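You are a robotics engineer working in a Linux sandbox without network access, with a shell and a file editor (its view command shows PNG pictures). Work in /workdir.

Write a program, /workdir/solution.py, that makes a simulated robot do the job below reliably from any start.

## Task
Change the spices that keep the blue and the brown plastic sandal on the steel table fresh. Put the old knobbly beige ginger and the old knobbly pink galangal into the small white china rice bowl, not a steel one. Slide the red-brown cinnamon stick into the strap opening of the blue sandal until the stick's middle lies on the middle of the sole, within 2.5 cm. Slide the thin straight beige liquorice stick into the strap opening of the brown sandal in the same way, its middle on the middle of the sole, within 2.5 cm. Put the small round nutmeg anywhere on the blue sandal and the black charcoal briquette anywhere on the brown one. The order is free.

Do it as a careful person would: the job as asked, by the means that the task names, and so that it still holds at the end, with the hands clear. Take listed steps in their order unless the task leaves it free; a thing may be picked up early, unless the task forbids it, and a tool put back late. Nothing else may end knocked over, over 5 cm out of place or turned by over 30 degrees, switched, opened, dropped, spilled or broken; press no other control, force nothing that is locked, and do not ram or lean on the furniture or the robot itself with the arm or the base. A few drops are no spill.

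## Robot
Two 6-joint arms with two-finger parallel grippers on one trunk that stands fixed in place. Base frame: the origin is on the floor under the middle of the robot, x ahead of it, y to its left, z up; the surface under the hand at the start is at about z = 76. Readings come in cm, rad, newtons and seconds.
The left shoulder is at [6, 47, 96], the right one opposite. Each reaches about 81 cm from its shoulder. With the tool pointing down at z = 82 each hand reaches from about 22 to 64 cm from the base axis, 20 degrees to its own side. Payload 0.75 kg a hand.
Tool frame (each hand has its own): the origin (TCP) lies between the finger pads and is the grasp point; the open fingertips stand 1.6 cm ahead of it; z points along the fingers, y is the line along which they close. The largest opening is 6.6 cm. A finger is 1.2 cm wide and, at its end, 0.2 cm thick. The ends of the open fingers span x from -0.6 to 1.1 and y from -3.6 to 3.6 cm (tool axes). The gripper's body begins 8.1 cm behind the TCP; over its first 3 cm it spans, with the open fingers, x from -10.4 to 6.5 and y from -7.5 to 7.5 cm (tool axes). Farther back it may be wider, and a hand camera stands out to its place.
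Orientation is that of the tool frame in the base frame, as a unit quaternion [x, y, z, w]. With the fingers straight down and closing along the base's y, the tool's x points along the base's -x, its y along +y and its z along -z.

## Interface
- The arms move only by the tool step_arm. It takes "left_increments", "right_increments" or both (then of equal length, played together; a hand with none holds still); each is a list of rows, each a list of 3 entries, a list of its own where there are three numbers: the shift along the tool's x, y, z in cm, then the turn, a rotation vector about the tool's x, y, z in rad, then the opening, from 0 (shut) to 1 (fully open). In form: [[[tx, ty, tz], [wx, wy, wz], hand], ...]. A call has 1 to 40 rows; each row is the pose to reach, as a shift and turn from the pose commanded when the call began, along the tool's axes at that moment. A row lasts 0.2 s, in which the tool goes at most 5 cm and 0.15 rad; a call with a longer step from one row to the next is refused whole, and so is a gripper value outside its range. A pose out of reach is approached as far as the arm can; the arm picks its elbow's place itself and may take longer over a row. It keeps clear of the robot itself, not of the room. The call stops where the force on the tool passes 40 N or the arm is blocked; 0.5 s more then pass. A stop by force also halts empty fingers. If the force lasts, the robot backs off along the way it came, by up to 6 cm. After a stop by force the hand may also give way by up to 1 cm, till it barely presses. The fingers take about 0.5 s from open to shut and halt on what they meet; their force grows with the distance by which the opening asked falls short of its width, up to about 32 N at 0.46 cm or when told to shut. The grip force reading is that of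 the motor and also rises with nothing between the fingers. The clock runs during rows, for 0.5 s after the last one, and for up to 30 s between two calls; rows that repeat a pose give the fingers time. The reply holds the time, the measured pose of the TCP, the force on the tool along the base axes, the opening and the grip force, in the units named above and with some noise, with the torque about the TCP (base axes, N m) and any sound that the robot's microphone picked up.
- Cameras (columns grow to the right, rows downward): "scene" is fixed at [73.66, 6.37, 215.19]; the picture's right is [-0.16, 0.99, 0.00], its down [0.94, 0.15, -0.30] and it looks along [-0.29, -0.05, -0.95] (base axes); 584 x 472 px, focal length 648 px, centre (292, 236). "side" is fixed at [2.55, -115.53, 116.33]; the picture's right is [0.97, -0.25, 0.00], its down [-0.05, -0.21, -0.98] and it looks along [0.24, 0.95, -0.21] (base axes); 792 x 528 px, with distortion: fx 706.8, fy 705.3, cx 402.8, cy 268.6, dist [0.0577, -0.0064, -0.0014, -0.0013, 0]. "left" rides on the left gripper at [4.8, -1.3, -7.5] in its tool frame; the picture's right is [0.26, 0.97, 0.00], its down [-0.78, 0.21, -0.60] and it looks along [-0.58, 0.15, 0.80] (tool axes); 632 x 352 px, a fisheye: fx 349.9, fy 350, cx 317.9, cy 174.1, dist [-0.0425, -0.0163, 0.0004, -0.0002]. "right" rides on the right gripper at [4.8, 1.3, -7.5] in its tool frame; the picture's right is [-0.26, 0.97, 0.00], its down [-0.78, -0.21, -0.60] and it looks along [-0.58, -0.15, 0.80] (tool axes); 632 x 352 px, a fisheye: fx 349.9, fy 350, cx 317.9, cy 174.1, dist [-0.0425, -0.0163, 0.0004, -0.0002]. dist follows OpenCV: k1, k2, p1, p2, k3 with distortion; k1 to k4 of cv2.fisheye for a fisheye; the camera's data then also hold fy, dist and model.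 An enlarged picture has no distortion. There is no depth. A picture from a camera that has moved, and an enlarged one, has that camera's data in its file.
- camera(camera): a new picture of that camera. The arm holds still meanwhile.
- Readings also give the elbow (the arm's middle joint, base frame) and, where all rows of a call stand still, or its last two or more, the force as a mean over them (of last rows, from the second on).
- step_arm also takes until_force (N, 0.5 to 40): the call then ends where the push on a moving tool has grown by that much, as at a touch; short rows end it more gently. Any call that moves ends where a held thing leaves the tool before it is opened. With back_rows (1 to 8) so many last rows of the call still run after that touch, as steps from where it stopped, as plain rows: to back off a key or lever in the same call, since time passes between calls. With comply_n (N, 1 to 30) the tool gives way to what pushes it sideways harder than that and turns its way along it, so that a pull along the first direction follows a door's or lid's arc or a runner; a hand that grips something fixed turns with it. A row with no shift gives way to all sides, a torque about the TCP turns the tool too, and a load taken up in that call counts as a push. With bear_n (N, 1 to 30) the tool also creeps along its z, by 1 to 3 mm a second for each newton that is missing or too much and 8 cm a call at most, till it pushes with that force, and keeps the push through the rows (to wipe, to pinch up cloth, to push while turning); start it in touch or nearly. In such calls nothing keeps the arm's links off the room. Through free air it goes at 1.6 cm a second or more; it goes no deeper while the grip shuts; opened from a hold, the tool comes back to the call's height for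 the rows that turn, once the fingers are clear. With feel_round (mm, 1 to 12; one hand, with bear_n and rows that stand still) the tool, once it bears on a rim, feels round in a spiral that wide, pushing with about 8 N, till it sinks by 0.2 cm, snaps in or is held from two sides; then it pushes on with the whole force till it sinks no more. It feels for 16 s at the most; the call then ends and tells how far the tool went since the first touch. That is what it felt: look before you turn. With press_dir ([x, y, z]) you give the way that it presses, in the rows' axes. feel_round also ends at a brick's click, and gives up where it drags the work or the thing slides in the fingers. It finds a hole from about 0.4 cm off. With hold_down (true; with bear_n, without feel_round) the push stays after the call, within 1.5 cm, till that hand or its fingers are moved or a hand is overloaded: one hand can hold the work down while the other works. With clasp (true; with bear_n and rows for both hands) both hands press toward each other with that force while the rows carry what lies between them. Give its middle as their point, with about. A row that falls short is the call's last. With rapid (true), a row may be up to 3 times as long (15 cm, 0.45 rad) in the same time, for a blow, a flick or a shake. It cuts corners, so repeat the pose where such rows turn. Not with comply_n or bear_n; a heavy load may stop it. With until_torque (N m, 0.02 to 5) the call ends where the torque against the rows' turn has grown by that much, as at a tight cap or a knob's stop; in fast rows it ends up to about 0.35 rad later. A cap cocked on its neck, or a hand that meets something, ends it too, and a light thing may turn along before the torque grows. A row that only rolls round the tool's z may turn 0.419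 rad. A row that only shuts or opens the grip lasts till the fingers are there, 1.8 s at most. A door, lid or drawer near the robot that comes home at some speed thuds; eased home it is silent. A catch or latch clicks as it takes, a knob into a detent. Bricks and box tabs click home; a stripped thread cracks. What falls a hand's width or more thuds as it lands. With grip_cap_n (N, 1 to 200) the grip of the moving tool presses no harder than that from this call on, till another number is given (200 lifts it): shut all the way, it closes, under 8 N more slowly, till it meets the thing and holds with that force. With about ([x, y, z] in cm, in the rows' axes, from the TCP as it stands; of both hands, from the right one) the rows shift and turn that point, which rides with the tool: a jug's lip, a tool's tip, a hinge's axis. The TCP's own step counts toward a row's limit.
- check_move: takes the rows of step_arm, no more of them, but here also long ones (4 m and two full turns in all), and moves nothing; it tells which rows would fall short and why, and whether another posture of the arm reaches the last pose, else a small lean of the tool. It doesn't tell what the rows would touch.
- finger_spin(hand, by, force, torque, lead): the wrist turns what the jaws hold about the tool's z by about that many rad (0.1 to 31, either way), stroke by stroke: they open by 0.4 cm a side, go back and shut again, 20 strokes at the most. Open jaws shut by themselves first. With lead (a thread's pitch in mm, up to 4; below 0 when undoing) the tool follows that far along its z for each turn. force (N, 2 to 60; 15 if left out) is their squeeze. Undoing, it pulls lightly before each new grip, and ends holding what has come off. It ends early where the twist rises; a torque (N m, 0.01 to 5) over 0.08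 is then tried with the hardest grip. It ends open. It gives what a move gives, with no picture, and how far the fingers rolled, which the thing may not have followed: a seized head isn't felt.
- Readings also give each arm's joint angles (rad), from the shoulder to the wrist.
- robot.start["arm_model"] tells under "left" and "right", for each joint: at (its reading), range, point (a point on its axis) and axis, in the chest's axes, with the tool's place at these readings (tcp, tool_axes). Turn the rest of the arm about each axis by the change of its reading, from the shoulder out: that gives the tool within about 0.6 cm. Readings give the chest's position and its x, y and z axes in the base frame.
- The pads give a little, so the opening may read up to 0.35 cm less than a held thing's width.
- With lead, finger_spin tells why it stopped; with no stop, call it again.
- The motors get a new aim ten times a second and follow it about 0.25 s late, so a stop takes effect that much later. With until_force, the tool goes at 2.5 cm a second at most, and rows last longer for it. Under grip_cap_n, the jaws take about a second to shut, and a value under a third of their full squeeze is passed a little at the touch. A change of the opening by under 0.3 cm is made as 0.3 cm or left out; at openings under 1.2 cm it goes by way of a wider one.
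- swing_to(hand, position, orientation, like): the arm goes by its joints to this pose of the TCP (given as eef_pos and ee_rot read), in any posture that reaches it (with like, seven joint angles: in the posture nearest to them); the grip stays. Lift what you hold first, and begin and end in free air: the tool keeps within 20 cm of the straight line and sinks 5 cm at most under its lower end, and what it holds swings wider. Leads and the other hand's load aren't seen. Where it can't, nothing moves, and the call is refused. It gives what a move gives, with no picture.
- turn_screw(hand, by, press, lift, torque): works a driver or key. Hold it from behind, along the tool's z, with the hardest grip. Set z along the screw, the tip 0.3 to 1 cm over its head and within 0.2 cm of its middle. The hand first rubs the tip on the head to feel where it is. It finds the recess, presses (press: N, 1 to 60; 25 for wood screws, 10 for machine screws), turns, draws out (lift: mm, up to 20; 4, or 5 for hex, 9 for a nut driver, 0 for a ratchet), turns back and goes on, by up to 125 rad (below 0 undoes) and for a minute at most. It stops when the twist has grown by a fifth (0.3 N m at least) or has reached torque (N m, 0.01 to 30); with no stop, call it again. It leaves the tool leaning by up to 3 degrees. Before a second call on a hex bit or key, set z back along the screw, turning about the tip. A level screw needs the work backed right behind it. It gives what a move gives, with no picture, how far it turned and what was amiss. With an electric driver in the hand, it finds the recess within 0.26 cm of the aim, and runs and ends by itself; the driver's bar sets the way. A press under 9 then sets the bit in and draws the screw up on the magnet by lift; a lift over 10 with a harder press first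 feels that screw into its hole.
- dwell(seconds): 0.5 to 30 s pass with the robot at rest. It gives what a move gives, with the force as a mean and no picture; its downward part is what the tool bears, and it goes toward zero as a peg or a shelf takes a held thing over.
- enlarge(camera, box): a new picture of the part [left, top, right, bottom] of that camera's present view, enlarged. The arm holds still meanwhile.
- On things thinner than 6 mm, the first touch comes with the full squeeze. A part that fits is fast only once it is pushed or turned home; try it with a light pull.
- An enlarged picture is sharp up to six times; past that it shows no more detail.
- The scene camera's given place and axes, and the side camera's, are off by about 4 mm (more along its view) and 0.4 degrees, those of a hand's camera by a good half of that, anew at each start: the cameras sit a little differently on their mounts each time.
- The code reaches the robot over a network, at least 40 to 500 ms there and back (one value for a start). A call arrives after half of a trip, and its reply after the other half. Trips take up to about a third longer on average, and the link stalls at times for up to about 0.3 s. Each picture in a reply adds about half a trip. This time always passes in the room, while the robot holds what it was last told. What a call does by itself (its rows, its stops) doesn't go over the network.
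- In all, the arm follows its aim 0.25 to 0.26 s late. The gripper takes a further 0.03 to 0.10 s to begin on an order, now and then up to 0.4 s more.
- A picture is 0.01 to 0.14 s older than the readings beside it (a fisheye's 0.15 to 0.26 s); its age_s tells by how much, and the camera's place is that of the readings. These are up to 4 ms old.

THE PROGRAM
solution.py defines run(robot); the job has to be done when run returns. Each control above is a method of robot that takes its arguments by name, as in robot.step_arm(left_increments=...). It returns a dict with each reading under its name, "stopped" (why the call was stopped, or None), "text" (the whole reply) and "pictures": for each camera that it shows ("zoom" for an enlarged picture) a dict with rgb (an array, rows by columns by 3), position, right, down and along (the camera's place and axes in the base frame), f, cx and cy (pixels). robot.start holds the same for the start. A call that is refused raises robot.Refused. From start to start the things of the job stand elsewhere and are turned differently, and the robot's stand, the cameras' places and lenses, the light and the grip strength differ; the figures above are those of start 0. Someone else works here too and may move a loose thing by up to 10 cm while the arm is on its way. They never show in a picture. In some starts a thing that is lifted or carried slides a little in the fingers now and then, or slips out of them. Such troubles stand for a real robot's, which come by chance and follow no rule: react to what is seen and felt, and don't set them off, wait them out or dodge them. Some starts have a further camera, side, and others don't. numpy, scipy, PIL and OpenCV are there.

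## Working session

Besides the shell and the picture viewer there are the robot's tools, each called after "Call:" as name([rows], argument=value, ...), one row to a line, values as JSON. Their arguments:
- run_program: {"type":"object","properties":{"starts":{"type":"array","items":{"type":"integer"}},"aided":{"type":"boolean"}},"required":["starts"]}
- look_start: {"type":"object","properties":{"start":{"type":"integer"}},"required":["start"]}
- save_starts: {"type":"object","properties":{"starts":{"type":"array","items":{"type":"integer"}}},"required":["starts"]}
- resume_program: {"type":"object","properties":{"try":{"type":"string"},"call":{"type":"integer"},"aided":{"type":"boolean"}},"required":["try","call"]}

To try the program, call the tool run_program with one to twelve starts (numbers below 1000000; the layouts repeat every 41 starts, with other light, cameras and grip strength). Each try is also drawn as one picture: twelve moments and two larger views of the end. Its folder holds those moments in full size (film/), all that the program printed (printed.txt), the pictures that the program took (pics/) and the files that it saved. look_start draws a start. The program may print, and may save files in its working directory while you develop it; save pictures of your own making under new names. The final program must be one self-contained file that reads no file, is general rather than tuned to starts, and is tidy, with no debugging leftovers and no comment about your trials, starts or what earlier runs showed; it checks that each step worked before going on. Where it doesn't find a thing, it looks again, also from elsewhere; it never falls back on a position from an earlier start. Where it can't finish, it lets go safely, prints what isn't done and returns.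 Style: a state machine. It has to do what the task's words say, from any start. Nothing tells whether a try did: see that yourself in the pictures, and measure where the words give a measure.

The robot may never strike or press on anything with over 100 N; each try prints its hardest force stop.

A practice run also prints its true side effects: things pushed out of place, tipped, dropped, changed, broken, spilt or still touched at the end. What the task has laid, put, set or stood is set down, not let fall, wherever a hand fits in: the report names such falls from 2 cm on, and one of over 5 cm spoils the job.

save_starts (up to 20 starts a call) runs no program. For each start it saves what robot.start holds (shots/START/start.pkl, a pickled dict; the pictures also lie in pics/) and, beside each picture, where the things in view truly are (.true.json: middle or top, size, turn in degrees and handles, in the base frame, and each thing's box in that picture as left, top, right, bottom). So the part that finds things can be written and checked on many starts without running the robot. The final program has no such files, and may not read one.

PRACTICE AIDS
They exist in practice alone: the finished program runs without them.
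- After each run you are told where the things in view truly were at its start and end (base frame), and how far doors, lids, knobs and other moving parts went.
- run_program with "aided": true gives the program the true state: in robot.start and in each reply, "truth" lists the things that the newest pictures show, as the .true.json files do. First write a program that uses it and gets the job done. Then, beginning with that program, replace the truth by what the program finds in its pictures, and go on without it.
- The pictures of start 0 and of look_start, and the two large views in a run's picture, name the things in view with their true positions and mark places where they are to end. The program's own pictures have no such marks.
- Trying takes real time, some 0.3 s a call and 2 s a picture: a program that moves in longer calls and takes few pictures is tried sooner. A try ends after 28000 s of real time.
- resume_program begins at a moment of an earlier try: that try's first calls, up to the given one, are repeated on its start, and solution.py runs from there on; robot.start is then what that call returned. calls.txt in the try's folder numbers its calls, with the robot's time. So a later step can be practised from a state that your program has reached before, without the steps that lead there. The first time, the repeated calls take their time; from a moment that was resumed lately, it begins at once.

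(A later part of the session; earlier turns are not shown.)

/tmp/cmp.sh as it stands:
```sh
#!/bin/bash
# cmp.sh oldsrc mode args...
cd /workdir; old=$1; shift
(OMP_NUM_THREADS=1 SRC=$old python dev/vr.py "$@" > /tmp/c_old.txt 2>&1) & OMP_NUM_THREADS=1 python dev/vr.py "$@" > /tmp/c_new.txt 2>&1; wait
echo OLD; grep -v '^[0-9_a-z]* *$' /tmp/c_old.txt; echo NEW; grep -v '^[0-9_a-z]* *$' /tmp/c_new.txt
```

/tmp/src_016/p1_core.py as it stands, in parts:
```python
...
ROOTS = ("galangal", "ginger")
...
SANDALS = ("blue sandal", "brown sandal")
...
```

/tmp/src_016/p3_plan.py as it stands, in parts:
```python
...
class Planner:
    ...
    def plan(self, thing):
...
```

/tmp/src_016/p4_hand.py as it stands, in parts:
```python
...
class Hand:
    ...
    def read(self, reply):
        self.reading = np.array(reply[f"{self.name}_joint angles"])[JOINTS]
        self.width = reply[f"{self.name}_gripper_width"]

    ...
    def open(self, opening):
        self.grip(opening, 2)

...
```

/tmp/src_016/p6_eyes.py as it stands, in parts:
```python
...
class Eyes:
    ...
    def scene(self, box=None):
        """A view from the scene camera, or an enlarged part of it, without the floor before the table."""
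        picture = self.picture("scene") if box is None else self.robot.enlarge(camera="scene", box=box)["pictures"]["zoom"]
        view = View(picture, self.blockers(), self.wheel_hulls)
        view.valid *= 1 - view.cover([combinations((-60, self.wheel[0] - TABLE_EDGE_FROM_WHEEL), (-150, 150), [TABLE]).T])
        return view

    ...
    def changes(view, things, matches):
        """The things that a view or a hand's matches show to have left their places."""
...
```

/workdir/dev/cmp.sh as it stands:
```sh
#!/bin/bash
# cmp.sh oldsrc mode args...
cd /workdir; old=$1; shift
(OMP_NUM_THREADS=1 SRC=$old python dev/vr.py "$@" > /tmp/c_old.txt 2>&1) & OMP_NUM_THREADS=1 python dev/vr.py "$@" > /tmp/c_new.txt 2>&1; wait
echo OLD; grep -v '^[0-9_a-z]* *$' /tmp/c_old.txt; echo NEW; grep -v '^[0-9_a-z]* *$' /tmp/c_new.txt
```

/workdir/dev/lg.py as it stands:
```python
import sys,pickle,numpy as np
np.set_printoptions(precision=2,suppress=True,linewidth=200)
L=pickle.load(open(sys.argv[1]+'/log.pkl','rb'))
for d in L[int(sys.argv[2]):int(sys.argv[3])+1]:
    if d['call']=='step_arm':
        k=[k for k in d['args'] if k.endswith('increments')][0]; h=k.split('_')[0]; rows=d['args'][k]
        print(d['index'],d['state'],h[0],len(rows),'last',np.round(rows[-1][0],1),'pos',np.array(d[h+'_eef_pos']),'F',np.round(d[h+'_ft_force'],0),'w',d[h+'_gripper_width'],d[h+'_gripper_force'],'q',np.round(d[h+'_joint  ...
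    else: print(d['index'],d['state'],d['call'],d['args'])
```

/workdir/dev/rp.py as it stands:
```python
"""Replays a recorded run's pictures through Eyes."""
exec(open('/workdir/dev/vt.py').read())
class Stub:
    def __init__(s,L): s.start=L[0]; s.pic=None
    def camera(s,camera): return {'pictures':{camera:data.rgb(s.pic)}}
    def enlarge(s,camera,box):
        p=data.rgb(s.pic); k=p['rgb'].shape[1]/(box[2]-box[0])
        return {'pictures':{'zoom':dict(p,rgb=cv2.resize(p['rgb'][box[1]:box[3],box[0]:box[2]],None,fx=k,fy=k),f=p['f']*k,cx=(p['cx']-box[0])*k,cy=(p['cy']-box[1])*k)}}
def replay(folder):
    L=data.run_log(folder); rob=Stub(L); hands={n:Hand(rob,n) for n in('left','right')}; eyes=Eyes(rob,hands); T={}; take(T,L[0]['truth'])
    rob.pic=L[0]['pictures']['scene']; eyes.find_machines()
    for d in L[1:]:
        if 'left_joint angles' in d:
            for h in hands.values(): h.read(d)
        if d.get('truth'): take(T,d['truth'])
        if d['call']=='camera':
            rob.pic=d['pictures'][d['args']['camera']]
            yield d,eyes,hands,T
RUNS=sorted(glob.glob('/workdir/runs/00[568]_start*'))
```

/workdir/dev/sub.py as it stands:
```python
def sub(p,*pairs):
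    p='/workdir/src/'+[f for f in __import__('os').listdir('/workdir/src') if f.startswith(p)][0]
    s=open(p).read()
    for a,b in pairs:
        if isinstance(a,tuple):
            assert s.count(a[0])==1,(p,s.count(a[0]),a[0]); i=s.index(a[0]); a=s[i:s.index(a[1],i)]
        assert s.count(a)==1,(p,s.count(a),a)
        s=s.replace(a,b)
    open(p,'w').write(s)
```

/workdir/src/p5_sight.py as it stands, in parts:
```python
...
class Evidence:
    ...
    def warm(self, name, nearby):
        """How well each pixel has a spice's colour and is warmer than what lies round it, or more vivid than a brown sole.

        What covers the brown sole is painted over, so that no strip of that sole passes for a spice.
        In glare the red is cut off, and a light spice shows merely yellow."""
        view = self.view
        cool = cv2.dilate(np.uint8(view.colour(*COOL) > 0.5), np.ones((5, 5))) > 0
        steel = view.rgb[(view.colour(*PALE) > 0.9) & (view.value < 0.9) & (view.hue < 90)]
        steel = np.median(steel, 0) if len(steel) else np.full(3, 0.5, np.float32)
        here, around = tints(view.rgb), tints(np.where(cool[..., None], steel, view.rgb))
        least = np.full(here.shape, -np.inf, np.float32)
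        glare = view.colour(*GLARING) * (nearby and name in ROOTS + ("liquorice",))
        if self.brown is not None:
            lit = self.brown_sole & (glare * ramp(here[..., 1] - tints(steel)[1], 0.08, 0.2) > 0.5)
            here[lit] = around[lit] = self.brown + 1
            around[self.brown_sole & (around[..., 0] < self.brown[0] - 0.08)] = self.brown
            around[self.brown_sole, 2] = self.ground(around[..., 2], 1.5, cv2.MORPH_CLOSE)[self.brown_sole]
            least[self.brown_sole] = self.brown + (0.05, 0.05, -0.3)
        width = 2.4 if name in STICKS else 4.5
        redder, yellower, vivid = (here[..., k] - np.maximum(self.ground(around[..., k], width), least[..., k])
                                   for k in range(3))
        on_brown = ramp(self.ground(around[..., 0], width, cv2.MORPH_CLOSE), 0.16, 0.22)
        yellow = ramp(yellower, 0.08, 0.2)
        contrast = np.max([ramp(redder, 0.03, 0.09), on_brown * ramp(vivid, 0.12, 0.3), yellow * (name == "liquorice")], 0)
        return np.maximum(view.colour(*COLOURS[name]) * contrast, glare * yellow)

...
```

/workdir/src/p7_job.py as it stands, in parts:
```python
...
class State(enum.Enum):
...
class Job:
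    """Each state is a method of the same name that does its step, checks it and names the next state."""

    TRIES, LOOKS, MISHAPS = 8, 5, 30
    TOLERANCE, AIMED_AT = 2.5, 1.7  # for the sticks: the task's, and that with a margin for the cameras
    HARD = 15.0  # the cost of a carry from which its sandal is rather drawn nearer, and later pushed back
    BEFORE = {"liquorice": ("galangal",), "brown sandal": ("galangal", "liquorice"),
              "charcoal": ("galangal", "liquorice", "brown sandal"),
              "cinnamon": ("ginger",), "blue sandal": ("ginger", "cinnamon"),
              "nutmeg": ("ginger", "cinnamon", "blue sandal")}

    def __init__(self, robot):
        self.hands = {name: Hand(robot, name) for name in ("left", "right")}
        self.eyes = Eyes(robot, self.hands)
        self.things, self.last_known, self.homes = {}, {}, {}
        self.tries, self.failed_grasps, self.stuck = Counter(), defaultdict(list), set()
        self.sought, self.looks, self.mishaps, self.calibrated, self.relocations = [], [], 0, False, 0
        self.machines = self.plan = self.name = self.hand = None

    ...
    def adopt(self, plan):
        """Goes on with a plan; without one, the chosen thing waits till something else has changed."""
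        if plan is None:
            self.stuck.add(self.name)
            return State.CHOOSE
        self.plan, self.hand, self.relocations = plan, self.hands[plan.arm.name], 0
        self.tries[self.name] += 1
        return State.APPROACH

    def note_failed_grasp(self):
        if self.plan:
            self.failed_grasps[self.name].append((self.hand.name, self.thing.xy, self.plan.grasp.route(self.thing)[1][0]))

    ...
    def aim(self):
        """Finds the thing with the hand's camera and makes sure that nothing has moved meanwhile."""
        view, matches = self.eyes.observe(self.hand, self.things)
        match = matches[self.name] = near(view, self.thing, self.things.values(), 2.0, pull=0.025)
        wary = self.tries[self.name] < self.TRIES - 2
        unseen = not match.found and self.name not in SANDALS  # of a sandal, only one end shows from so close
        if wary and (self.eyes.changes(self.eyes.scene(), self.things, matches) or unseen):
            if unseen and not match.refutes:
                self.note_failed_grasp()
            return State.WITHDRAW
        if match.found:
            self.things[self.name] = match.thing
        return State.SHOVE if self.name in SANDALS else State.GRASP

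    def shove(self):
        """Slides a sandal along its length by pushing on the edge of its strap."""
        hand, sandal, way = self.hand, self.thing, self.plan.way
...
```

Call:
run_program(starts=[9,25,27,28,29,30], aided=true)

```text
start 9: the program ran to its end; ended at 563 s after 236 calls; force stops 6, the hardest at 40 N; side effects: none; picture: runs/017_start9/film.png
truly, at the start (base frame, cm): ginger piece middle [47.3, -22.3, 78.8], turned -171.0 degrees; green-flowered rice bowl middle [34.0, 18.3, 78.8], turned 168.0 degrees; galangal piece middle [64.0, 2.3, 78.9], turned 3.0 degrees; cinnamon piece middle [36.2, -32.4, 76.5], turned -180.0 degrees; plastic sandal middle [54.4, -21.2, 79.0], turned 9.0 degrees; liquorice piece middle [31.1, -11.5, 76.5], turned 180.0 degrees; plastic sandal middle [56.8, 1.6, 79.0], turned -177.0 degrees; nutmeg middle [30.7, -18.1, 76.9], turned 73.0 degrees; charcoal briquette middle [54.6, 11.6, 80.5], turned -41.0 degrees; sugar cane press wheel middle [61.4, 15.0, 103.4], turned to 0.0 degrees (shut 0.0, open 360.0); sugar cane press upper roller middle [61.4, 28.0, 105.5], turned to 0.0 degrees (shut 0.0, open 360.0); ice shaver spiked plate middle [58.4, -44.0, 106.5], turned to 0.0 degrees (shut 0.0, open 360.0); sugar cane press lower roller middle [61.4, 28.0, 96.8], turned to -0.0 degrees (shut 0.0, open 360.0); glass mug middle [51.6, 28.0, 82.2], turned -180.0 degrees; ice shaver clamp middle [58.4, -44.0, 119.4], slid to 0.0 (shut 0.0, open 8.5)
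truly, at the end (base frame, cm): ginger piece middle [35.8, 17.6, 79.2], turned -136.0 degrees; green-flowered rice bowl middle [34.0, 18.3, 78.8], turned 168.0 degrees; galangal piece middle [33.7, 19.2, 77.7], turned -2.0 degrees; cinnamon piece middle [54.0, -21.4, 78.3], turned 7.0 degrees; plastic sandal middle [54.5, -21.4, 79.0], turned 9.0 degrees; liquorice piece middle [57.4, 3.1, 78.3], turned 19.0 degrees; plastic sandal middle [56.5, 2.7, 79.0], turned -172.0 degrees; nutmeg middle [46.2, -22.8, 78.7], turned 71.0 degrees; charcoal briquette middle [47.5, 1.1, 82.3], turned -79.0 degrees; ice shaver spiked plate middle [58.4, -44.0, 106.5], turned to 0.0 degrees (shut 0.0, open 360.0); ice shaver clamp middle [58.4, -44.0, 119.4], slid to 0.0 (shut 0.0, open 8.5); glass mug middle [51.6, 28.0, 82.2], turned -180.0 degrees; ice shaver wheel middle [58.4, -57.4, 116.0], turned to 0.0 degrees (shut 0.0, open 360.0); green-flowered soup bowl middle [56.9, -44.0, 81.1], turned 90.0 degrees; sugar cane press upper roller middle [61.4, 28.0, 105.5], turned to 0.0 degrees (shut 0.0, open 360.0); sugar cane press lower roller middle [61.4, 28.0, 96.8], turned to -0.0 degrees (shut 0.0, open 360.0)
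truly, parts that move: sugar cane press wheel turns from 0 (shut) to 360 (open) degrees: 0 at the start, 0 to 0 on the way, 0 at the end; sugar cane press upper roller turns from 0 (shut) to 360 (open) degrees: 0 at the start, 0 to 0 on the way, 0 at the end; ice shaver spiked plate turns from 0 (shut) to 360 (open) degrees: 0 at the start, 0 to 0 on the way, 0 at the end; sugar cane press lower roller turns from 0 (shut) to 360 (open) degrees: -0 at the start, -0 to -0 on the way, -0 at the end; ice shaver clamp slides from 0 (shut) to 85 (open) mm: 0 at the start, 0 to 0 on the way, 0 at the end; ice shaver wheel turns from 0 (shut) to 360 (open) degrees: 0 at the start, 0 to 0 on the way, 0 at the end
all six things are in place

start 25: the program ran to its end; ended at 513 s after 218 calls; force stops 0; side effects: none; picture: runs/017_start25/film.png
truly, at the start (base frame, cm): ginger piece middle [67.3, -20.0, 78.8], turned 25.0 degrees; green-flowered rice bowl middle [35.3, 21.3, 78.8], turned -92.0 degrees; galangal piece middle [44.0, -6.3, 78.9], turned 180.0 degrees; cinnamon piece middle [33.0, -29.5, 76.5], turned -180.0 degrees; plastic sandal middle [60.7, -23.0, 79.0], turned -155.0 degrees; liquorice piece middle [31.4, -3.6, 76.5], turned 180.0 degrees; plastic sandal middle [51.3, -6.0, 79.0], turned 0.0 degrees; nutmeg middle [33.3, -15.6, 76.9], turned -174.0 degrees; charcoal briquette middle [50.2, 6.4, 80.5], turned -45.0 degrees; sugar cane press wheel middle [61.4, 10.0, 103.4], turned to -0.1 degrees (shut 0.0, open 360.0); sugar cane press upper roller middle [61.4, 23.0, 105.5], turned to 0.0 degrees (shut 0.0, open 360.0); sugar cane press lower roller middle [61.4, 23.0, 96.8], turned to -0.0 degrees (shut 0.0, open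 360.0); glass mug middle [51.6, 23.0, 82.2], turned -180.0 degrees; ice shaver spiked plate middle [58.4, -49.0, 106.5], turned to 0.0 degrees (shut 0.0, open 360.0); ice shaver clamp middle [58.4, -49.0, 119.4], slid to 0.0 (shut 0.0, open 8.5)
truly, at the end (base frame, cm): ginger piece middle [36.4, 19.9, 79.0], turned 35.0 degrees; green-flowered rice bowl middle [35.3, 21.3, 78.8], turned -92.0 degrees; galangal piece middle [35.2, 21.0, 77.6], turned -161.0 degrees; cinnamon piece middle [61.2, -22.6, 78.3], turned -158.0 degrees; plastic sandal middle [60.7, -23.0, 79.0], turned -155.0 degrees; liquorice piece middle [51.2, -5.9, 78.3], turned -4.0 degrees; plastic sandal middle [51.3, -6.0, 79.0], turned 0.0 degrees; nutmeg middle [68.1, -19.1, 78.7], turned 9.0 degrees; charcoal briquette middle [43.2, -5.9, 82.3], turned -137.0 degrees; ice shaver spiked plate middle [58.4, -49.0, 106.5], turned to 0.0 degrees (shut 0.0, open 360.0); ice shaver clamp middle [58.4, -49.0, 119.4], slid to 0.0 (shut 0.0, open 8.5); green-flowered soup bowl middle [56.9, -49.0, 81.1], turned 90.0 degrees; glass mug middle [51.6, 23.0, 82.2], turned -180.0 degrees; ice shaver wheel middle [58.4, -62.4, 116.0], turned to 0.0 degrees (shut 0.0, open 360.0); sugar cane press upper roller middle [61.4, 23.0, 105.5], turned to 0.0 degrees (shut 0.0, open 360.0); sugar cane press lower roller middle [61.4, 23.0, 96.8], turned to -0.0 degrees (shut 0.0, open 360.0)
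truly, parts that move: sugar cane press wheel turns from 0 (shut) to 360 (open) degrees: -0.1 at the start, -0.1 to -0.1 on the way, -0.1 at the end; sugar cane press upper roller turns from 0 (shut) to 360 (open) degrees: 0 at the start, 0 to 0 on the way, 0 at the end; sugar cane press lower roller turns from 0 (shut) to 360 (open) degrees: -0 at the start, -0 to -0 on the way, -0 at the end; ice shaver spiked plate turns from 0 (shut) to 360 (open) degrees: 0 at the start, 0 to 0 on the way, 0 at the end; ice shaver clamp slides from 0 (shut) to 85 (open) mm: 0 at the start, 0 to 0 on the way, 0 at the end; ice shaver wheel turns from 0 (shut) to 360 (open) degrees: 0 at the start, 0 to 0 on the way, 0 at the end
all six things are in place

start 27: the program ran to its end; ended at 486 s after 227 calls; force stops 0; side effects: none; picture: runs/017_start27/film.png
truly, at the start (base frame, cm): ginger piece middle [50.7, -19.6, 78.8], turned 171.0 degrees; green-flowered rice bowl middle [35.3, 25.1, 78.8], turned 88.0 degrees; galangal piece middle [49.0, -1.3, 78.9], turned -180.0 degrees; cinnamon piece middle [46.5, -31.7, 76.5], turned -180.0 degrees; plastic sandal middle [57.9, -20.7, 79.0], turned -9.0 degrees; liquorice piece middle [34.4, -2.2, 76.5], turned -180.0 degrees; plastic sandal middle [56.3, -1.0, 79.0], turned 0.0 degrees; nutmeg middle [36.3, -31.7, 76.9], turned -106.0 degrees; charcoal briquette middle [46.3, 18.3, 80.5], turned -57.0 degrees; sugar cane press wheel middle [66.4, 15.1, 103.4], turned to 0.0 degrees (shut 0.0, open 360.0); ice shaver spiked plate middle [63.4, -44.0, 106.5], turned to 0.0 degrees (shut 0.0, open 360.0); ice shaver clamp middle [63.4, -44.0, 119.4], slid to 0.0 (shut 0.0, open 8.5); glass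 mug middle [56.6, 28.0, 82.2], turned -180.0 degrees; sugar cane press upper roller middle [66.4, 28.0, 105.5], turned to 0.0 degrees (shut 0.0, open 360.0); sugar cane press lower roller middle [66.4, 28.0, 96.8], turned to -0.0 degrees (shut 0.0, open 360.0); green-flowered soup bowl middle [61.9, -44.0, 81.1], turned 90.0 degrees
truly, at the end (base frame, cm): ginger piece middle [36.1, 24.7, 79.9], turned -87.0 degrees; green-flowered rice bowl middle [35.3, 25.1, 78.8], turned 88.0 degrees; galangal piece middle [35.5, 25.0, 77.8], turned -161.0 degrees; cinnamon piece middle [58.2, -20.7, 78.3], turned 170.0 degrees; plastic sandal middle [57.9, -20.7, 79.0], turned -9.0 degrees; liquorice piece middle [57.0, -0.9, 78.3], turned -2.0 degrees; plastic sandal middle [56.3, -1.0, 79.0], turned 0.0 degrees; nutmeg middle [49.1, -19.3, 78.7], turned -106.0 degrees; charcoal briquette middle [48.1, -0.6, 82.3], turned -135.0 degrees; ice shaver spiked plate middle [63.4, -44.0, 106.5], turned to 0.0 degrees (shut 0.0, open 360.0); ice shaver clamp middle [63.4, -44.0, 119.4], slid to 0.0 (shut 0.0, open 8.5); glass mug middle [56.6, 28.0, 82.2], turned -180.0 degrees; green-flowered soup bowl middle [61.9, -44.0, 81.1], turned 90.0 degrees
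truly, parts that move: sugar cane press wheel turns from 0 (shut) to 360 (open) degrees: 0 at the start, 0 to 0 on the way, 0 at the end; ice shaver spiked plate turns from 0 (shut) to 360 (open) degrees: 0 at the start, 0 to 0 on the way, 0 at the end; ice shaver clamp slides from 0 (shut) to 85 (open) mm: 0 at the start, 0 to 0 on the way, 0 at the end; sugar cane press upper roller turns from 0 (shut) to 360 (open) degrees: 0 at the start, 0 to 0 on the way, 0 at the end; sugar cane press lower roller turns from 0 (shut) to 360 (open) degrees: -0 at the start, -0 to -0 on the way, -0 at the end; ice shaver wheel turns from 0 (shut) to 360 (open) degrees: 0 at the start, 0 to 0 on the way, 0 at the end
grasp interrupted: stopped in row 8 (left hand): the held thing left the tool; the commanded pose is now the measured one
all six things are in place

start 28: the program ran to its end; ended at 394 s after 173 calls; force stops 0; side effects: none; picture: runs/017_start28/film.png
truly, at the start (base frame, cm): ginger piece middle [41.3, 5.9, 78.8], turned -178.0 degrees; green-flowered rice bowl middle [30.7, 34.6, 78.8], turned 2.0 degrees; galangal piece middle [70.1, 20.4, 78.9], turned 4.0 degrees; cinnamon piece middle [35.9, -13.4, 76.5], turned -180.0 degrees; plastic sandal middle [48.5, 6.1, 79.0], turned 2.0 degrees; liquorice piece middle [31.0, 21.1, 76.5], turned -180.0 degrees; plastic sandal middle [62.8, 19.6, 79.0], turned -176.0 degrees; nutmeg middle [37.6, 15.5, 76.9], turned -65.0 degrees; charcoal briquette middle [48.5, 34.8, 80.5], turned -130.0 degrees; sugar cane press wheel middle [61.4, 40.1, 103.4], turned to 0.0 degrees (shut 0.0, open 360.0); ice shaver spiked plate middle [58.4, -19.0, 106.5], turned to 0.0 degrees (shut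 0.0, open 360.0); ice shaver clamp middle [58.4, -19.0, 119.4], slid to 0.0 (shut 0.0, open 8.5); sugar cane press upper roller middle [61.4, 53.0, 105.5], turned to 0.0 degrees (shut 0.0, open 360.0); sugar cane press lower roller middle [61.4, 53.0, 96.8], turned to -0.0 degrees (shut 0.0, open 360.0); green-flowered soup bowl middle [56.9, -19.0, 81.1], turned 90.0 degrees; glass mug middle [51.6, 53.0, 82.2], turned -180.0 degrees
truly, at the end (base frame, cm): ginger piece middle [32.3, 34.2, 79.1], turned 76.0 degrees; green-flowered rice bowl middle [30.7, 34.6, 78.8], turned 2.0 degrees; galangal piece middle [30.9, 34.8, 77.7], turned -112.0 degrees; cinnamon piece middle [48.9, 6.6, 78.3], turned 179.0 degrees; plastic sandal middle [48.5, 6.3, 79.0], turned 2.0 degrees; liquorice piece middle [64.0, 19.3, 78.3], turned -2.0 degrees; plastic sandal middle [62.9, 19.8, 79.0], turned -175.0 degrees; nutmeg middle [40.5, 5.9, 78.7], turned 116.0 degrees; charcoal briquette middle [71.6, 20.2, 82.3], turned 160.0 degrees; coconut half middle [49.4, -47.0, 78.5], turned 90.0 degrees; glass mug middle [51.6, 53.0, 82.2], turned -180.0 degrees; sugar cane press wheel middle [61.4, 40.1, 103.4], turned to 0.0 degrees (shut 0.0, open 360.0); ice shaver wheel middle [58.4, -32.4, 116.0], turned to 0.0 degrees (shut 0.0, open 360.0); sugar cane press upper roller middle [61.4, 53.0, 105.5], turned to 0.0 degrees (shut 0.0, open 360.0); sugar cane press lower roller middle [61.4, 53.0, 96.8], turned to -0.0 degrees (shut 0.0, open 360.0); coconut grater burr middle [54.4, -70.0, 97.0], turned to 0.0 degrees (shut 0.0, open 360.0)
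truly, parts that move: sugar cane press wheel turns from 0 (shut) to 360 (open) degrees: 0 at the start, 0 to 0 on the way, 0 at the end; ice shaver spiked plate turns from 0 (shut) to 360 (open) degrees: 0 at the start, 0 to 0 on the way, 0 at the end; ice shaver clamp slides from 0 (shut) to 85 (open) mm: 0 at the start, 0 to 0 on the way, 0 at the end; sugar cane press upper roller turns from 0 (shut) to 360 (open) degrees: 0 at the start, 0 to 0 on the way, 0 at the end; sugar cane press lower roller turns from 0 (shut) to 360 (open) degrees: -0 at the start, -0 to -0 on the way, -0 at the end; ice shaver wheel turns from 0 (shut) to 360 (open) degrees: 0 at the start, 0 to 0 on the way, 0 at the end; coconut grater burr turns from 0 (shut) to 360 (open) degrees: 0 at the start, 0 to 0 on the way, 0 at the end
all six things are in place

start 29: the program ran to its end; ended at 423 s after 192 calls; force stops 0; side effects: none; picture: runs/017_start29/film.png
truly, at the start (base frame, cm): ginger piece middle [57.5, -6.0, 78.8], turned 170.0 degrees; green-flowered rice bowl middle [36.7, 32.9, 78.8], turned 179.0 degrees; galangal piece middle [61.3, 11.0, 78.9], turned -9.0 degrees; cinnamon piece middle [37.2, -13.5, 76.5], turned -180.0 degrees; plastic sandal middle [64.6, -7.2, 79.0], turned -10.0 degrees; liquorice piece middle [43.0, 1.3, 76.5], turned 180.0 degrees; plastic sandal middle [54.1, 11.7, 79.0], turned 171.0 degrees; nutmeg middle [31.1, 5.4, 76.9], turned -2.0 degrees; charcoal briquette middle [54.0, 26.7, 80.5], turned -104.0 degrees; coconut grater burr middle [54.4, -80.0, 97.0], turned to 0.0 degrees (shut 0.0, open 360.0); coconut half middle [49.4, -57.0, 78.5], turned 90.0 degrees; steel bowl middle [51.9, -80.0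, 79.1], turned 90.0 degrees; coconut half middle [64.4, -57.0, 78.5], turned 90.0 degrees; ice shaver wheel middle [58.4, -42.4, 116.0], turned to 0.0 degrees (shut 0.0, open 360.0); coconut grater middle [69.9, -80.0, 92.0], turned -90.0 degrees; sugar cane press wheel middle [61.4, 30.0, 103.4], turned to 0.0 degrees (shut 0.0, open 360.0)
truly, at the end (base frame, cm): ginger piece middle [37.9, 32.3, 79.2], turned -124.0 degrees; green-flowered rice bowl middle [36.7, 32.9, 78.8], turned 179.0 degrees; galangal piece middle [36.3, 33.0, 77.6], turned 71.0 degrees; cinnamon piece middle [64.5, -7.3, 78.3], turned -178.0 degrees; plastic sandal middle [64.6, -7.5, 79.0], turned -9.0 degrees; liquorice piece middle [54.7, 11.5, 78.3], turned 166.0 degrees; plastic sandal middle [54.1, 11.8, 79.0], turned 171.0 degrees; nutmeg middle [56.1, -6.4, 78.7], turned -108.0 degrees; charcoal briquette middle [62.2, 10.3, 82.3], turned -173.0 degrees; glass mug middle [51.6, 43.0, 82.2], turned -180.0 degrees; ice shaver wheel middle [58.4, -42.4, 116.0], turned to 0.0 degrees (shut 0.0, open 360.0); ice shaver spiked plate middle [58.4, -29.0, 106.5], turned to 0.0 degrees (shut 0.0, open 360.0); sugar cane press upper roller middle [61.4, 43.0, 105.5], turned to 0.0 degrees (shut 0.0, open 360.0); sugar cane press lower roller middle [61.4, 43.0, 96.8], turned to -0.0 degrees (shut 0.0, open 360.0); coconut half middle [49.4, -57.0, 78.5], turned 90.0 degrees; sugar cane press wheel middle [61.4, 30.0, 103.4], turned to 0.0 degrees (shut 0.0, open 360.0)
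truly, parts that move: coconut grater burr turns from 0 (shut) to 360 (open) degrees: 0 at the start, 0 to 0 on the way, 0 at the end; ice shaver wheel turns from 0 (shut) to 360 (open) degrees: 0 at the start, 0 to 0 on the way, 0 at the end; sugar cane press wheel turns from 0 (shut) to 360 (open) degrees: 0 at the start, 0 to 0 on the way, 0 at the end; sugar cane press upper roller turns from 0 (shut) to 360 (open) degrees: 0 at the start, 0 to 0 on the way, 0 at the end; sugar cane press lower roller turns from 0 (shut) to 360 (open) degrees: -0 at the start, -0 to -0 on the way, -0 at the end; ice shaver spiked plate turns from 0 (shut) to 360 (open) degrees: 0 at the start, 0 to 0 on the way, 0 at the end; ice shaver clamp slides from 0 (shut) to 85 (open) mm: 0 at the start, 0 to 0 on the way, 0 at the end
all six things are in place

start 30: the program ran to its end; ended at 571 s after 210 calls; force stops 0; side effects: none; picture: runs/017_start30/film.png
truly, at the start (base frame, cm): ginger piece middle [69.7, -28.5, 78.8], turned -34.0 degrees; green-flowered rice bowl middle [36.0, 7.8, 78.8], turned -54.0 degrees; galangal piece middle [44.0, -6.3, 78.9], turned 180.0 degrees; cinnamon piece middle [36.9, -40.5, 76.5], turned -180.0 degrees; plastic sandal middle [63.7, -24.4, 79.0], turned 146.0 degrees; liquorice piece middle [30.4, -9.8, 76.5], turned 180.0 degrees; plastic sandal middle [51.3, -6.0, 79.0], turned 0.0 degrees; nutmeg middle [29.9, -18.1, 76.9], turned -33.0 degrees; charcoal briquette middle [50.1, 3.2, 80.5], turned 166.0 degrees; sugar cane press wheel middle [61.4, 10.0, 103.4], turned to 0.0 degrees (shut 0.0, open 360.0); glass mug middle [51.6, 23.0, 82.2], turned -180.0 degrees; sugar cane press lower roller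 middle [61.4, 23.0, 96.8], turned to -0.0 degrees (shut 0.0, open 360.0); sugar cane press upper roller middle [61.4, 23.0, 105.5], turned to 0.0 degrees (shut 0.0, open 360.0); ice shaver wheel middle [58.4, -62.4, 116.0], turned to 0.0 degrees (shut 0.0, open 360.0); ice shaver spiked plate middle [58.4, -49.0, 106.5], turned to 0.0 degrees (shut 0.0, open 360.0); ice shaver clamp middle [58.4, -49.0, 119.4], slid to 0.0 (shut 0.0, open 8.5)
truly, at the end (base frame, cm): ginger piece middle [34.6, 7.0, 78.8], turned 92.0 degrees; green-flowered rice bowl middle [36.2, 7.5, 78.8], turned -49.0 degrees; galangal piece middle [37.2, 7.5, 77.8], turned -101.0 degrees; cinnamon piece middle [64.3, -24.6, 78.3], turned -35.0 degrees; plastic sandal middle [63.4, -24.7, 79.0], turned 146.0 degrees; liquorice piece middle [51.5, -6.0, 78.3], turned -1.0 degrees; plastic sandal middle [51.3, -6.3, 79.0], turned 1.0 degrees; nutmeg middle [71.0, -29.0, 78.7], turned 149.0 degrees; charcoal briquette middle [42.4, -6.1, 82.3], turned 79.0 degrees; ice shaver spiked plate middle [58.4, -49.0, 106.5], turned to 0.0 degrees (shut 0.0, open 360.0); ice shaver clamp middle [58.4, -49.0, 119.4], slid to 0.0 (shut 0.0, open 8.5); green-flowered soup bowl middle [56.9, -49.0, 81.1], turned 90.0 degrees; glass mug middle [51.6, 23.0, 82.2], turned -180.0 degrees; ice shaver wheel middle [58.4, -62.4, 116.0], turned to 0.0 degrees (shut 0.0, open 360.0); sugar cane press upper roller middle [61.4, 23.0, 105.5], turned to 0.0 degrees (shut 0.0, open 360.0); sugar cane press lower roller middle [61.4, 23.0, 96.8], turned to -0.0 degrees (shut 0.0, open 360.0)
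truly, parts that move: sugar cane press wheel turns from 0 (shut) to 360 (open) degrees: 0 at the start, 0 to 0 on the way, 0 at the end; sugar cane press lower roller turns from 0 (shut) to 360 (open) degrees: -0 at the start, -0 to -0 on the way, -0 at the end; sugar cane press upper roller turns from 0 (shut) to 360 (open) degrees: 0 at the start, 0 to 0 on the way, 0 at the end; ice shaver wheel turns from 0 (shut) to 360 (open) degrees: 0 at the start, 0 to 0 on the way, 0 at the end; ice shaver spiked plate turns from 0 (shut) to 360 (open) degrees: 0 at the start, 0 to 0 on the way, 0 at the end; ice shaver clamp slides from 0 (shut) to 85 (open) mm: 0 at the start, 0 to 0 on the way, 0 at the end
all six things are in place
```

```bash
cd /workdir; python3 dev/sm.py runs/017_*
```

```text
017_start25 scals | 18 gal:l4.0 aigckps | 44 gin:r7.0* aigckps | 74 gin:l1.9 aigckps | 101 liq:r0.1 aigckps | 132 cin:r3.0 aigckps | 157 nut:r0.9 aigckps | 187 cha:r0.8 aigckps | 218 cha:FINISHED 
    moved: 
    sticks [[-0.1, 0.1], [-0.6, -0.2]] belief [[-0.4, 0.1], [-0.3, -0.2]] on sole [-3.4, -3.7] bowl [0.3, 1.8]
017_start27 scals | 19 gal:l2.6 aigckps | 44 gin:r4.9* aigckps | 68 gin:l0.9 aig!LETGOs | 85 gin:l2.8 aigckps | 110 liq:r1.6 aigckps | 143 cin:r0.1 aigckps | 172 nut:r0.0 aigckps | 198 cha:l0.6 aigckps | 227 cha:FINISHED 
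    moved: 
    sticks [[0.7, 0.1], [0.3, 0.0]] belief [[0.5, 0.1], [0.6, 0.2]] on sole [-3.7, -3.4] bowl [0.2, 0.9]
017_start28 scals | 18 gal:l5.7 aigckps | 40 gin:l0.1 aigckps | 61 liq:l4.8 aigckps | 93 cin:r0.7 aigckps | 117 nut:l0.0 aigckps | 146 cha:l0.9 aigckps | 173 cha:FINISHED 
    moved:  [57 PLACE gin gal 0.5]
    sticks [[-1.1, 0.6], [0.4, 0.3]] belief [[-1.1, 0.4], [0.6, 0.3]] on sole [-3.7, -3.4] bowl [0.3, 1.6]
017_start29 scals | 19 gal:l3.1 aigckps | 49 gin:l4.3 aigckps | 72 liq:l2.9 aigckps | 98 cin:r1.3 aigckps | 128 nut:r0.6 aigckps | 153 cha:l1.4 ais | 159 cha:l1.4 ais | 166 cha:l1.7 aigckps | 192 cha:FINISHED 
    moved: 
    sticks [[-0.6, 0.2], [-0.1, 0.2]] belief [[-0.7, 0.3], [0.1, 0.2]] on sole [-3.5, -3.6] bowl [0.4, 1.3]
017_start30 scals | 19 gal:r3.0 aigckps | 42 gin:r2.6 aigckps | 68 liq:r0.3 aigckps | 97 cin:r2.3 aigckps | 127 nut:r1.5 ais | 133 nut:r1.5 ais | 139 nut:r1.5 ais | 145 nut:r1.5 ais | 151 nut:r1.3 ais | 157 nut:r1.3 aigckps | 183 cha:r0.5 aigckps | 210 cha:FINISHED 
    moved: 
    sticks [[0.2, 0.3], [-0.7, -0.6]] belief [[0.5, 0.2], [-0.1, -0.6]] on sole [-3.1, -3.4] bowl [1.0, 1.7]
017_start9 scals | 21 gal:MAKE_REACHABLE REACHaiSHOVEs | 42 gal:l8.1 aigckps | 69 gin:r4.0 aigckps | 96 liq:r4.5 aigckps | 130 bro:sandal0.5 aiSHOVEs | 147 cin:r0.3 aigckps | 177 nut:r0.0 aigckps | 206 cha:l7.7 aigckps | 236 cha:FINISHED 
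    moved:  [37 SHOVE bro gal 7.5] [37 SHOVE bro bro 7.4] [141 SHOVE bro liq 7.4] [141 SHOVE bro bro 7.2]
    sticks [[-0.9, -0.3], [-0.5, 0.1]] belief [[-0.5, -1.2], [-0.3, 0.2]] on sole [-3.7, -3.6] bowl [0.9, 1.9]
```

View /workdir/runs/017_start9/film.png

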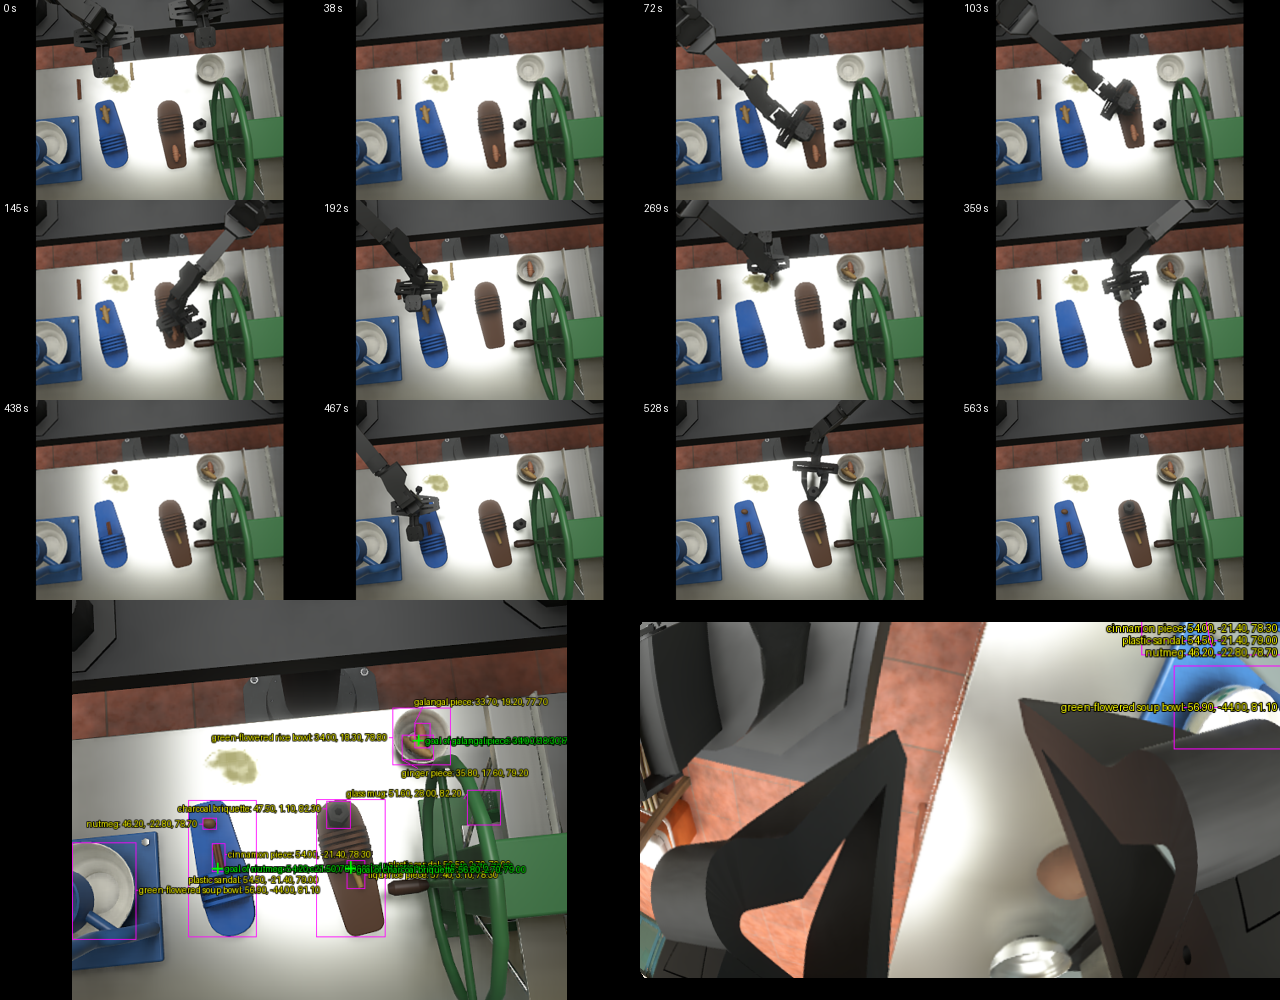

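```bash
cd /workdir; python3 dev/lg.py runs/017_start30 127 135 | cut -c1-150; python3 dev/lg.py runs/017_start29 153 168 | cut -c1-150; python3 dev/rv.py 017_start30:129 017_start30:130:nut 017_start29:155 017_start29:156:cha 2>&1 | tail
```

```text
127 SURVEY camera {'camera': 'scene'}
128 APPROACH r 16 last [16.3 19.7 20. ] pos [ 32.76 -18.62  83.53] F [ 3. -0.  6.] w 4.78 0.0 q [0.62 0.55 1.66 0.4  1.32 0.36] 
129 AIM camera {'camera': 'right'}
130 AIM camera {'camera': 'scene'}
131 WITHDRAW r 16 last [ 19.6 -20.5 -16.1] pos [ 24.55 -42.75 102.96] F [11.  4.  6.] w 4.78 0.1 q [ 0.23 -0.56  2.19 -0.    1.51  1.23] 
132 WITHDRAW swing_to {'hand': 'right', 'position': [24.696087890323987, -42.66809486440826, 103.33982032509056], 'like': [0.23274803421470444, -0.570
133 SURVEY camera {'camera': 'scene'}
134 APPROACH r 16 last [16.3 19.5 20.3] pos [ 32.7  -18.49  83.09] F [2. 0. 5.] w 4.78 0.0 q [0.62 0.56 1.66 0.4  1.32 0.35] 
135 AIM camera {'camera': 'right'}
153 SURVEY camera {'camera': 'scene'}
154 APPROACH l 22 last [  1.  -32.8  15.7] pos [52.13 23.94 87.84] F [ 1. -2.  5.] w 6.6 0.0 q [ 0.75  0.79  1.19 -0.82  1.47  1.98] 
155 AIM camera {'camera': 'left'}
156 AIM camera {'camera': 'scene'}
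157 WITHDRAW l 25 last [-12.2  33.7  -7.8] pos [ 24.75  42.78 102.92] F [11. -4.  5.] w 6.6 0.1 q [ 0.21 -0.55  2.18  0.01  1.52  1.22] 
158 WITHDRAW swing_to {'hand': 'left', 'position': [24.969136528328406, 42.85409266573797, 103.3523129892246], 'like': [0.2040835915143868, -0.5505864
159 SURVEY camera {'camera': 'scene'}
160 APPROACH l 22 last [  1.1 -33.2  15.6] pos [52.28 24.   87.63] F [ 1. -3.  5.] w 6.6 0.1 q [ 0.75  0.8   1.18 -0.82  1.47  1.99] 
161 APPROACH l 3 last [-0.6 -0.  -1.1] pos [52.08 23.86 87.64] F [ 4. -2. -2.] w 6.6 0.0 q [ 0.75  0.8   1.19 -0.83  1.48  2.  ] 
162 AIM camera {'camera': 'left'}
163 AIM camera {'camera': 'scene'}
164 WITHDRAW l 24 last [-12.   33.5  -7.2] pos [ 24.87  42.74 103.05] F [ 9. -3.  6.] w 6.6 0.1 q [ 0.21 -0.54  2.17  0.02  1.52  1.21] 
165 WITHDRAW swing_to {'hand': 'left', 'position': [25.01619264467749, 42.788341631610336, 103.34088743582646], 'like': [0.20465975289219923, -0.54646
166 SURVEY camera {'camera': 'scene'}
167 APPROACH l 37 last [  1.  -33.1  15.3] pos [52.23 23.89 87.89] F [ 1. -3.  5.] w 6.6 0.0 q [ 0.7   0.74  1.2  -0.68  1.4  -1.23] 
168 AIM camera {'camera': 'left'}
017_start30:129 AIM {'nut': '-0.5/1.0'}
017_start30:130:nut AIM {'blu': '0.9/1.0', 'bro': '1.0/1.0', 'bow': '0.7/0.9', 'liq': '0.8/0.6', 'cin': '0.8/0.6', 'gal': '0.8/1.0', 'gin': '0.9/1.0', 'cha': '0.9/1.0'}
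017_start29:155 AIM {'bow': '0.8/0.3', 'cha': '0.2/0.5'}
017_start29:156:cha AIM {'blu': '1.0/1.0', 'bro': '1.0/0.7', 'bow': '0.9/0.3', 'liq': '0.8/0.6', 'cin': '0.9/0.6', 'nut': '0.9/1.0'}
```

View /workdir/view/a.png

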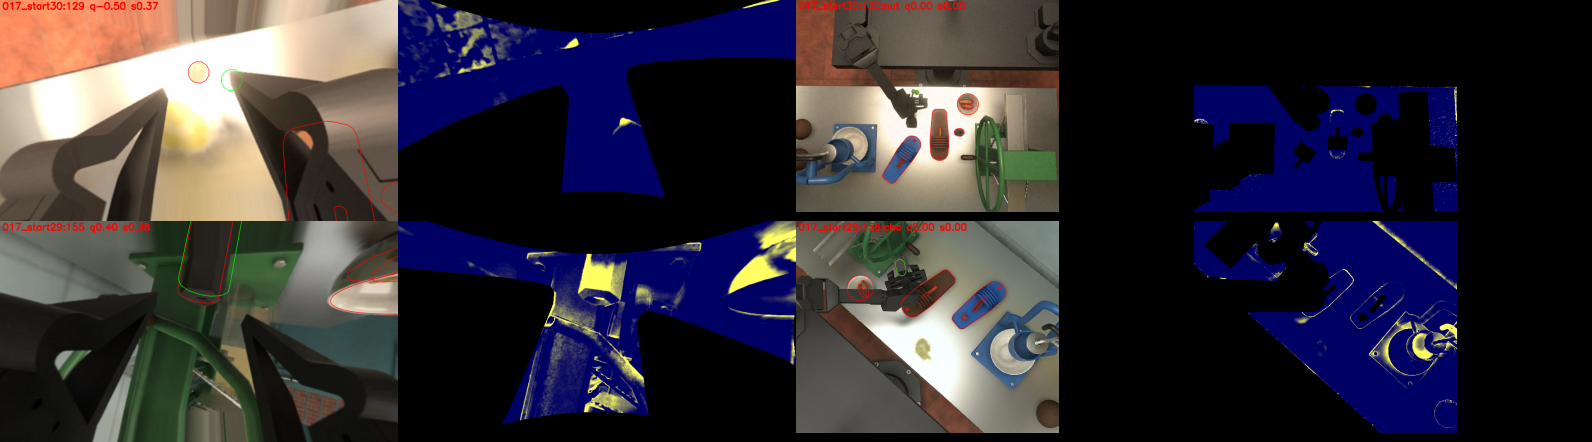

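```bash
cd /workdir; rm -rf /tmp/src_017; cp -r src /tmp/src_017; cat > /tmp/e1.py <<'E'
exec(open('/workdir/dev/sub.py').read())
sub('p5',("""(nearby and name in ROOTS + ("liquorice",))""","""(nearby and name != "cinnamon")"""))
sub('p7',("""        self.plan, self.hand, self.relocations = plan, self.hands[plan.arm.name], 0
        self.tries[self.name] += 1
""","""        self.plan, self.hand, self.relocations = plan, self.hands[plan.arm.name], 0
        self.tries[self.name] += 1
"""),
("""    TRIES, LOOKS, MISHAPS = 8, 5, 30
""","""    TRIES, DOUBTS, LOOKS, MISHAPS = 8, 4, 5, 30
"""),
("""        self.tries, self.failed_grasps, self.stuck = Counter(), defaultdict(list), set()
""","""        self.tries, self.doubts, self.failed_grasps, self.stuck = Counter(), Counter(), defaultdict(list), set()
"""),
(("""        wary = self.tries[self.name] < self.TRIES - 2
""","""        return State.SHOVE if self.name"""),
"""        unseen = not match.found and self.name not in SANDALS  # of a sandal, only one end shows from so close
        if self.doubts[self.name] < self.DOUBTS and (self.eyes.changes(self.eyes.scene(), self.things, matches) or unseen):
            if unseen and not match.refutes:
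                self.note_failed_grasp()
            self.doubts[self.name] += 1
            self.tries[self.name] -= 1
            return State.WITHDRAW
        self.doubts[self.name] = 0
        if match.found:
            self.things[self.name] = match.thing
"""),
("""        \"\"\"Finds the thing with the hand's camera and makes sure that nothing has moved meanwhile.\"\"\"
""","""        \"\"\"Finds the thing with the hand's camera and makes sure that nothing has moved meanwhile.

        In doubt the table is surveyed again; where survey after survey bears the thing out, that is trusted.\"\"\"
"""))
E
python3 /tmp/e1.py; python3 dev/rv.py 017_start30:129 017_start30:135 017_start30:159 017_start30:99; time dev/cmp.sh /tmp/src_017 aims runs/01[0-7]_start* 2>&1 | cut -c1-260 | grep -E 'nut|OLD|NEW|cin'
```

```text
017_start30:129 AIM {'nut': '0.9/1.0'}
017_start30:135 AIM {'nut': '0.9/1.0'}
017_start30:159 AIM {'nut': '0.8/1.0'}
017_start30:99 AIM {'cin': '1.0/1.0'}
OLD
017_start30  | 129 nut q-0.5 s1.0 0.0 | 135 nut q-0.3 s1.0 0.2 | 141 nut q-0.2 s1.0 0.3 | 147 nut q-0.5 s1.0 0.0 | 153 nut q-0.4 s1.0 0.2 | 159 nut q-0.5 s1.0 0.0
NEW
real	0m31.465s
user	0m59.809s
sys	0m1.985s
```

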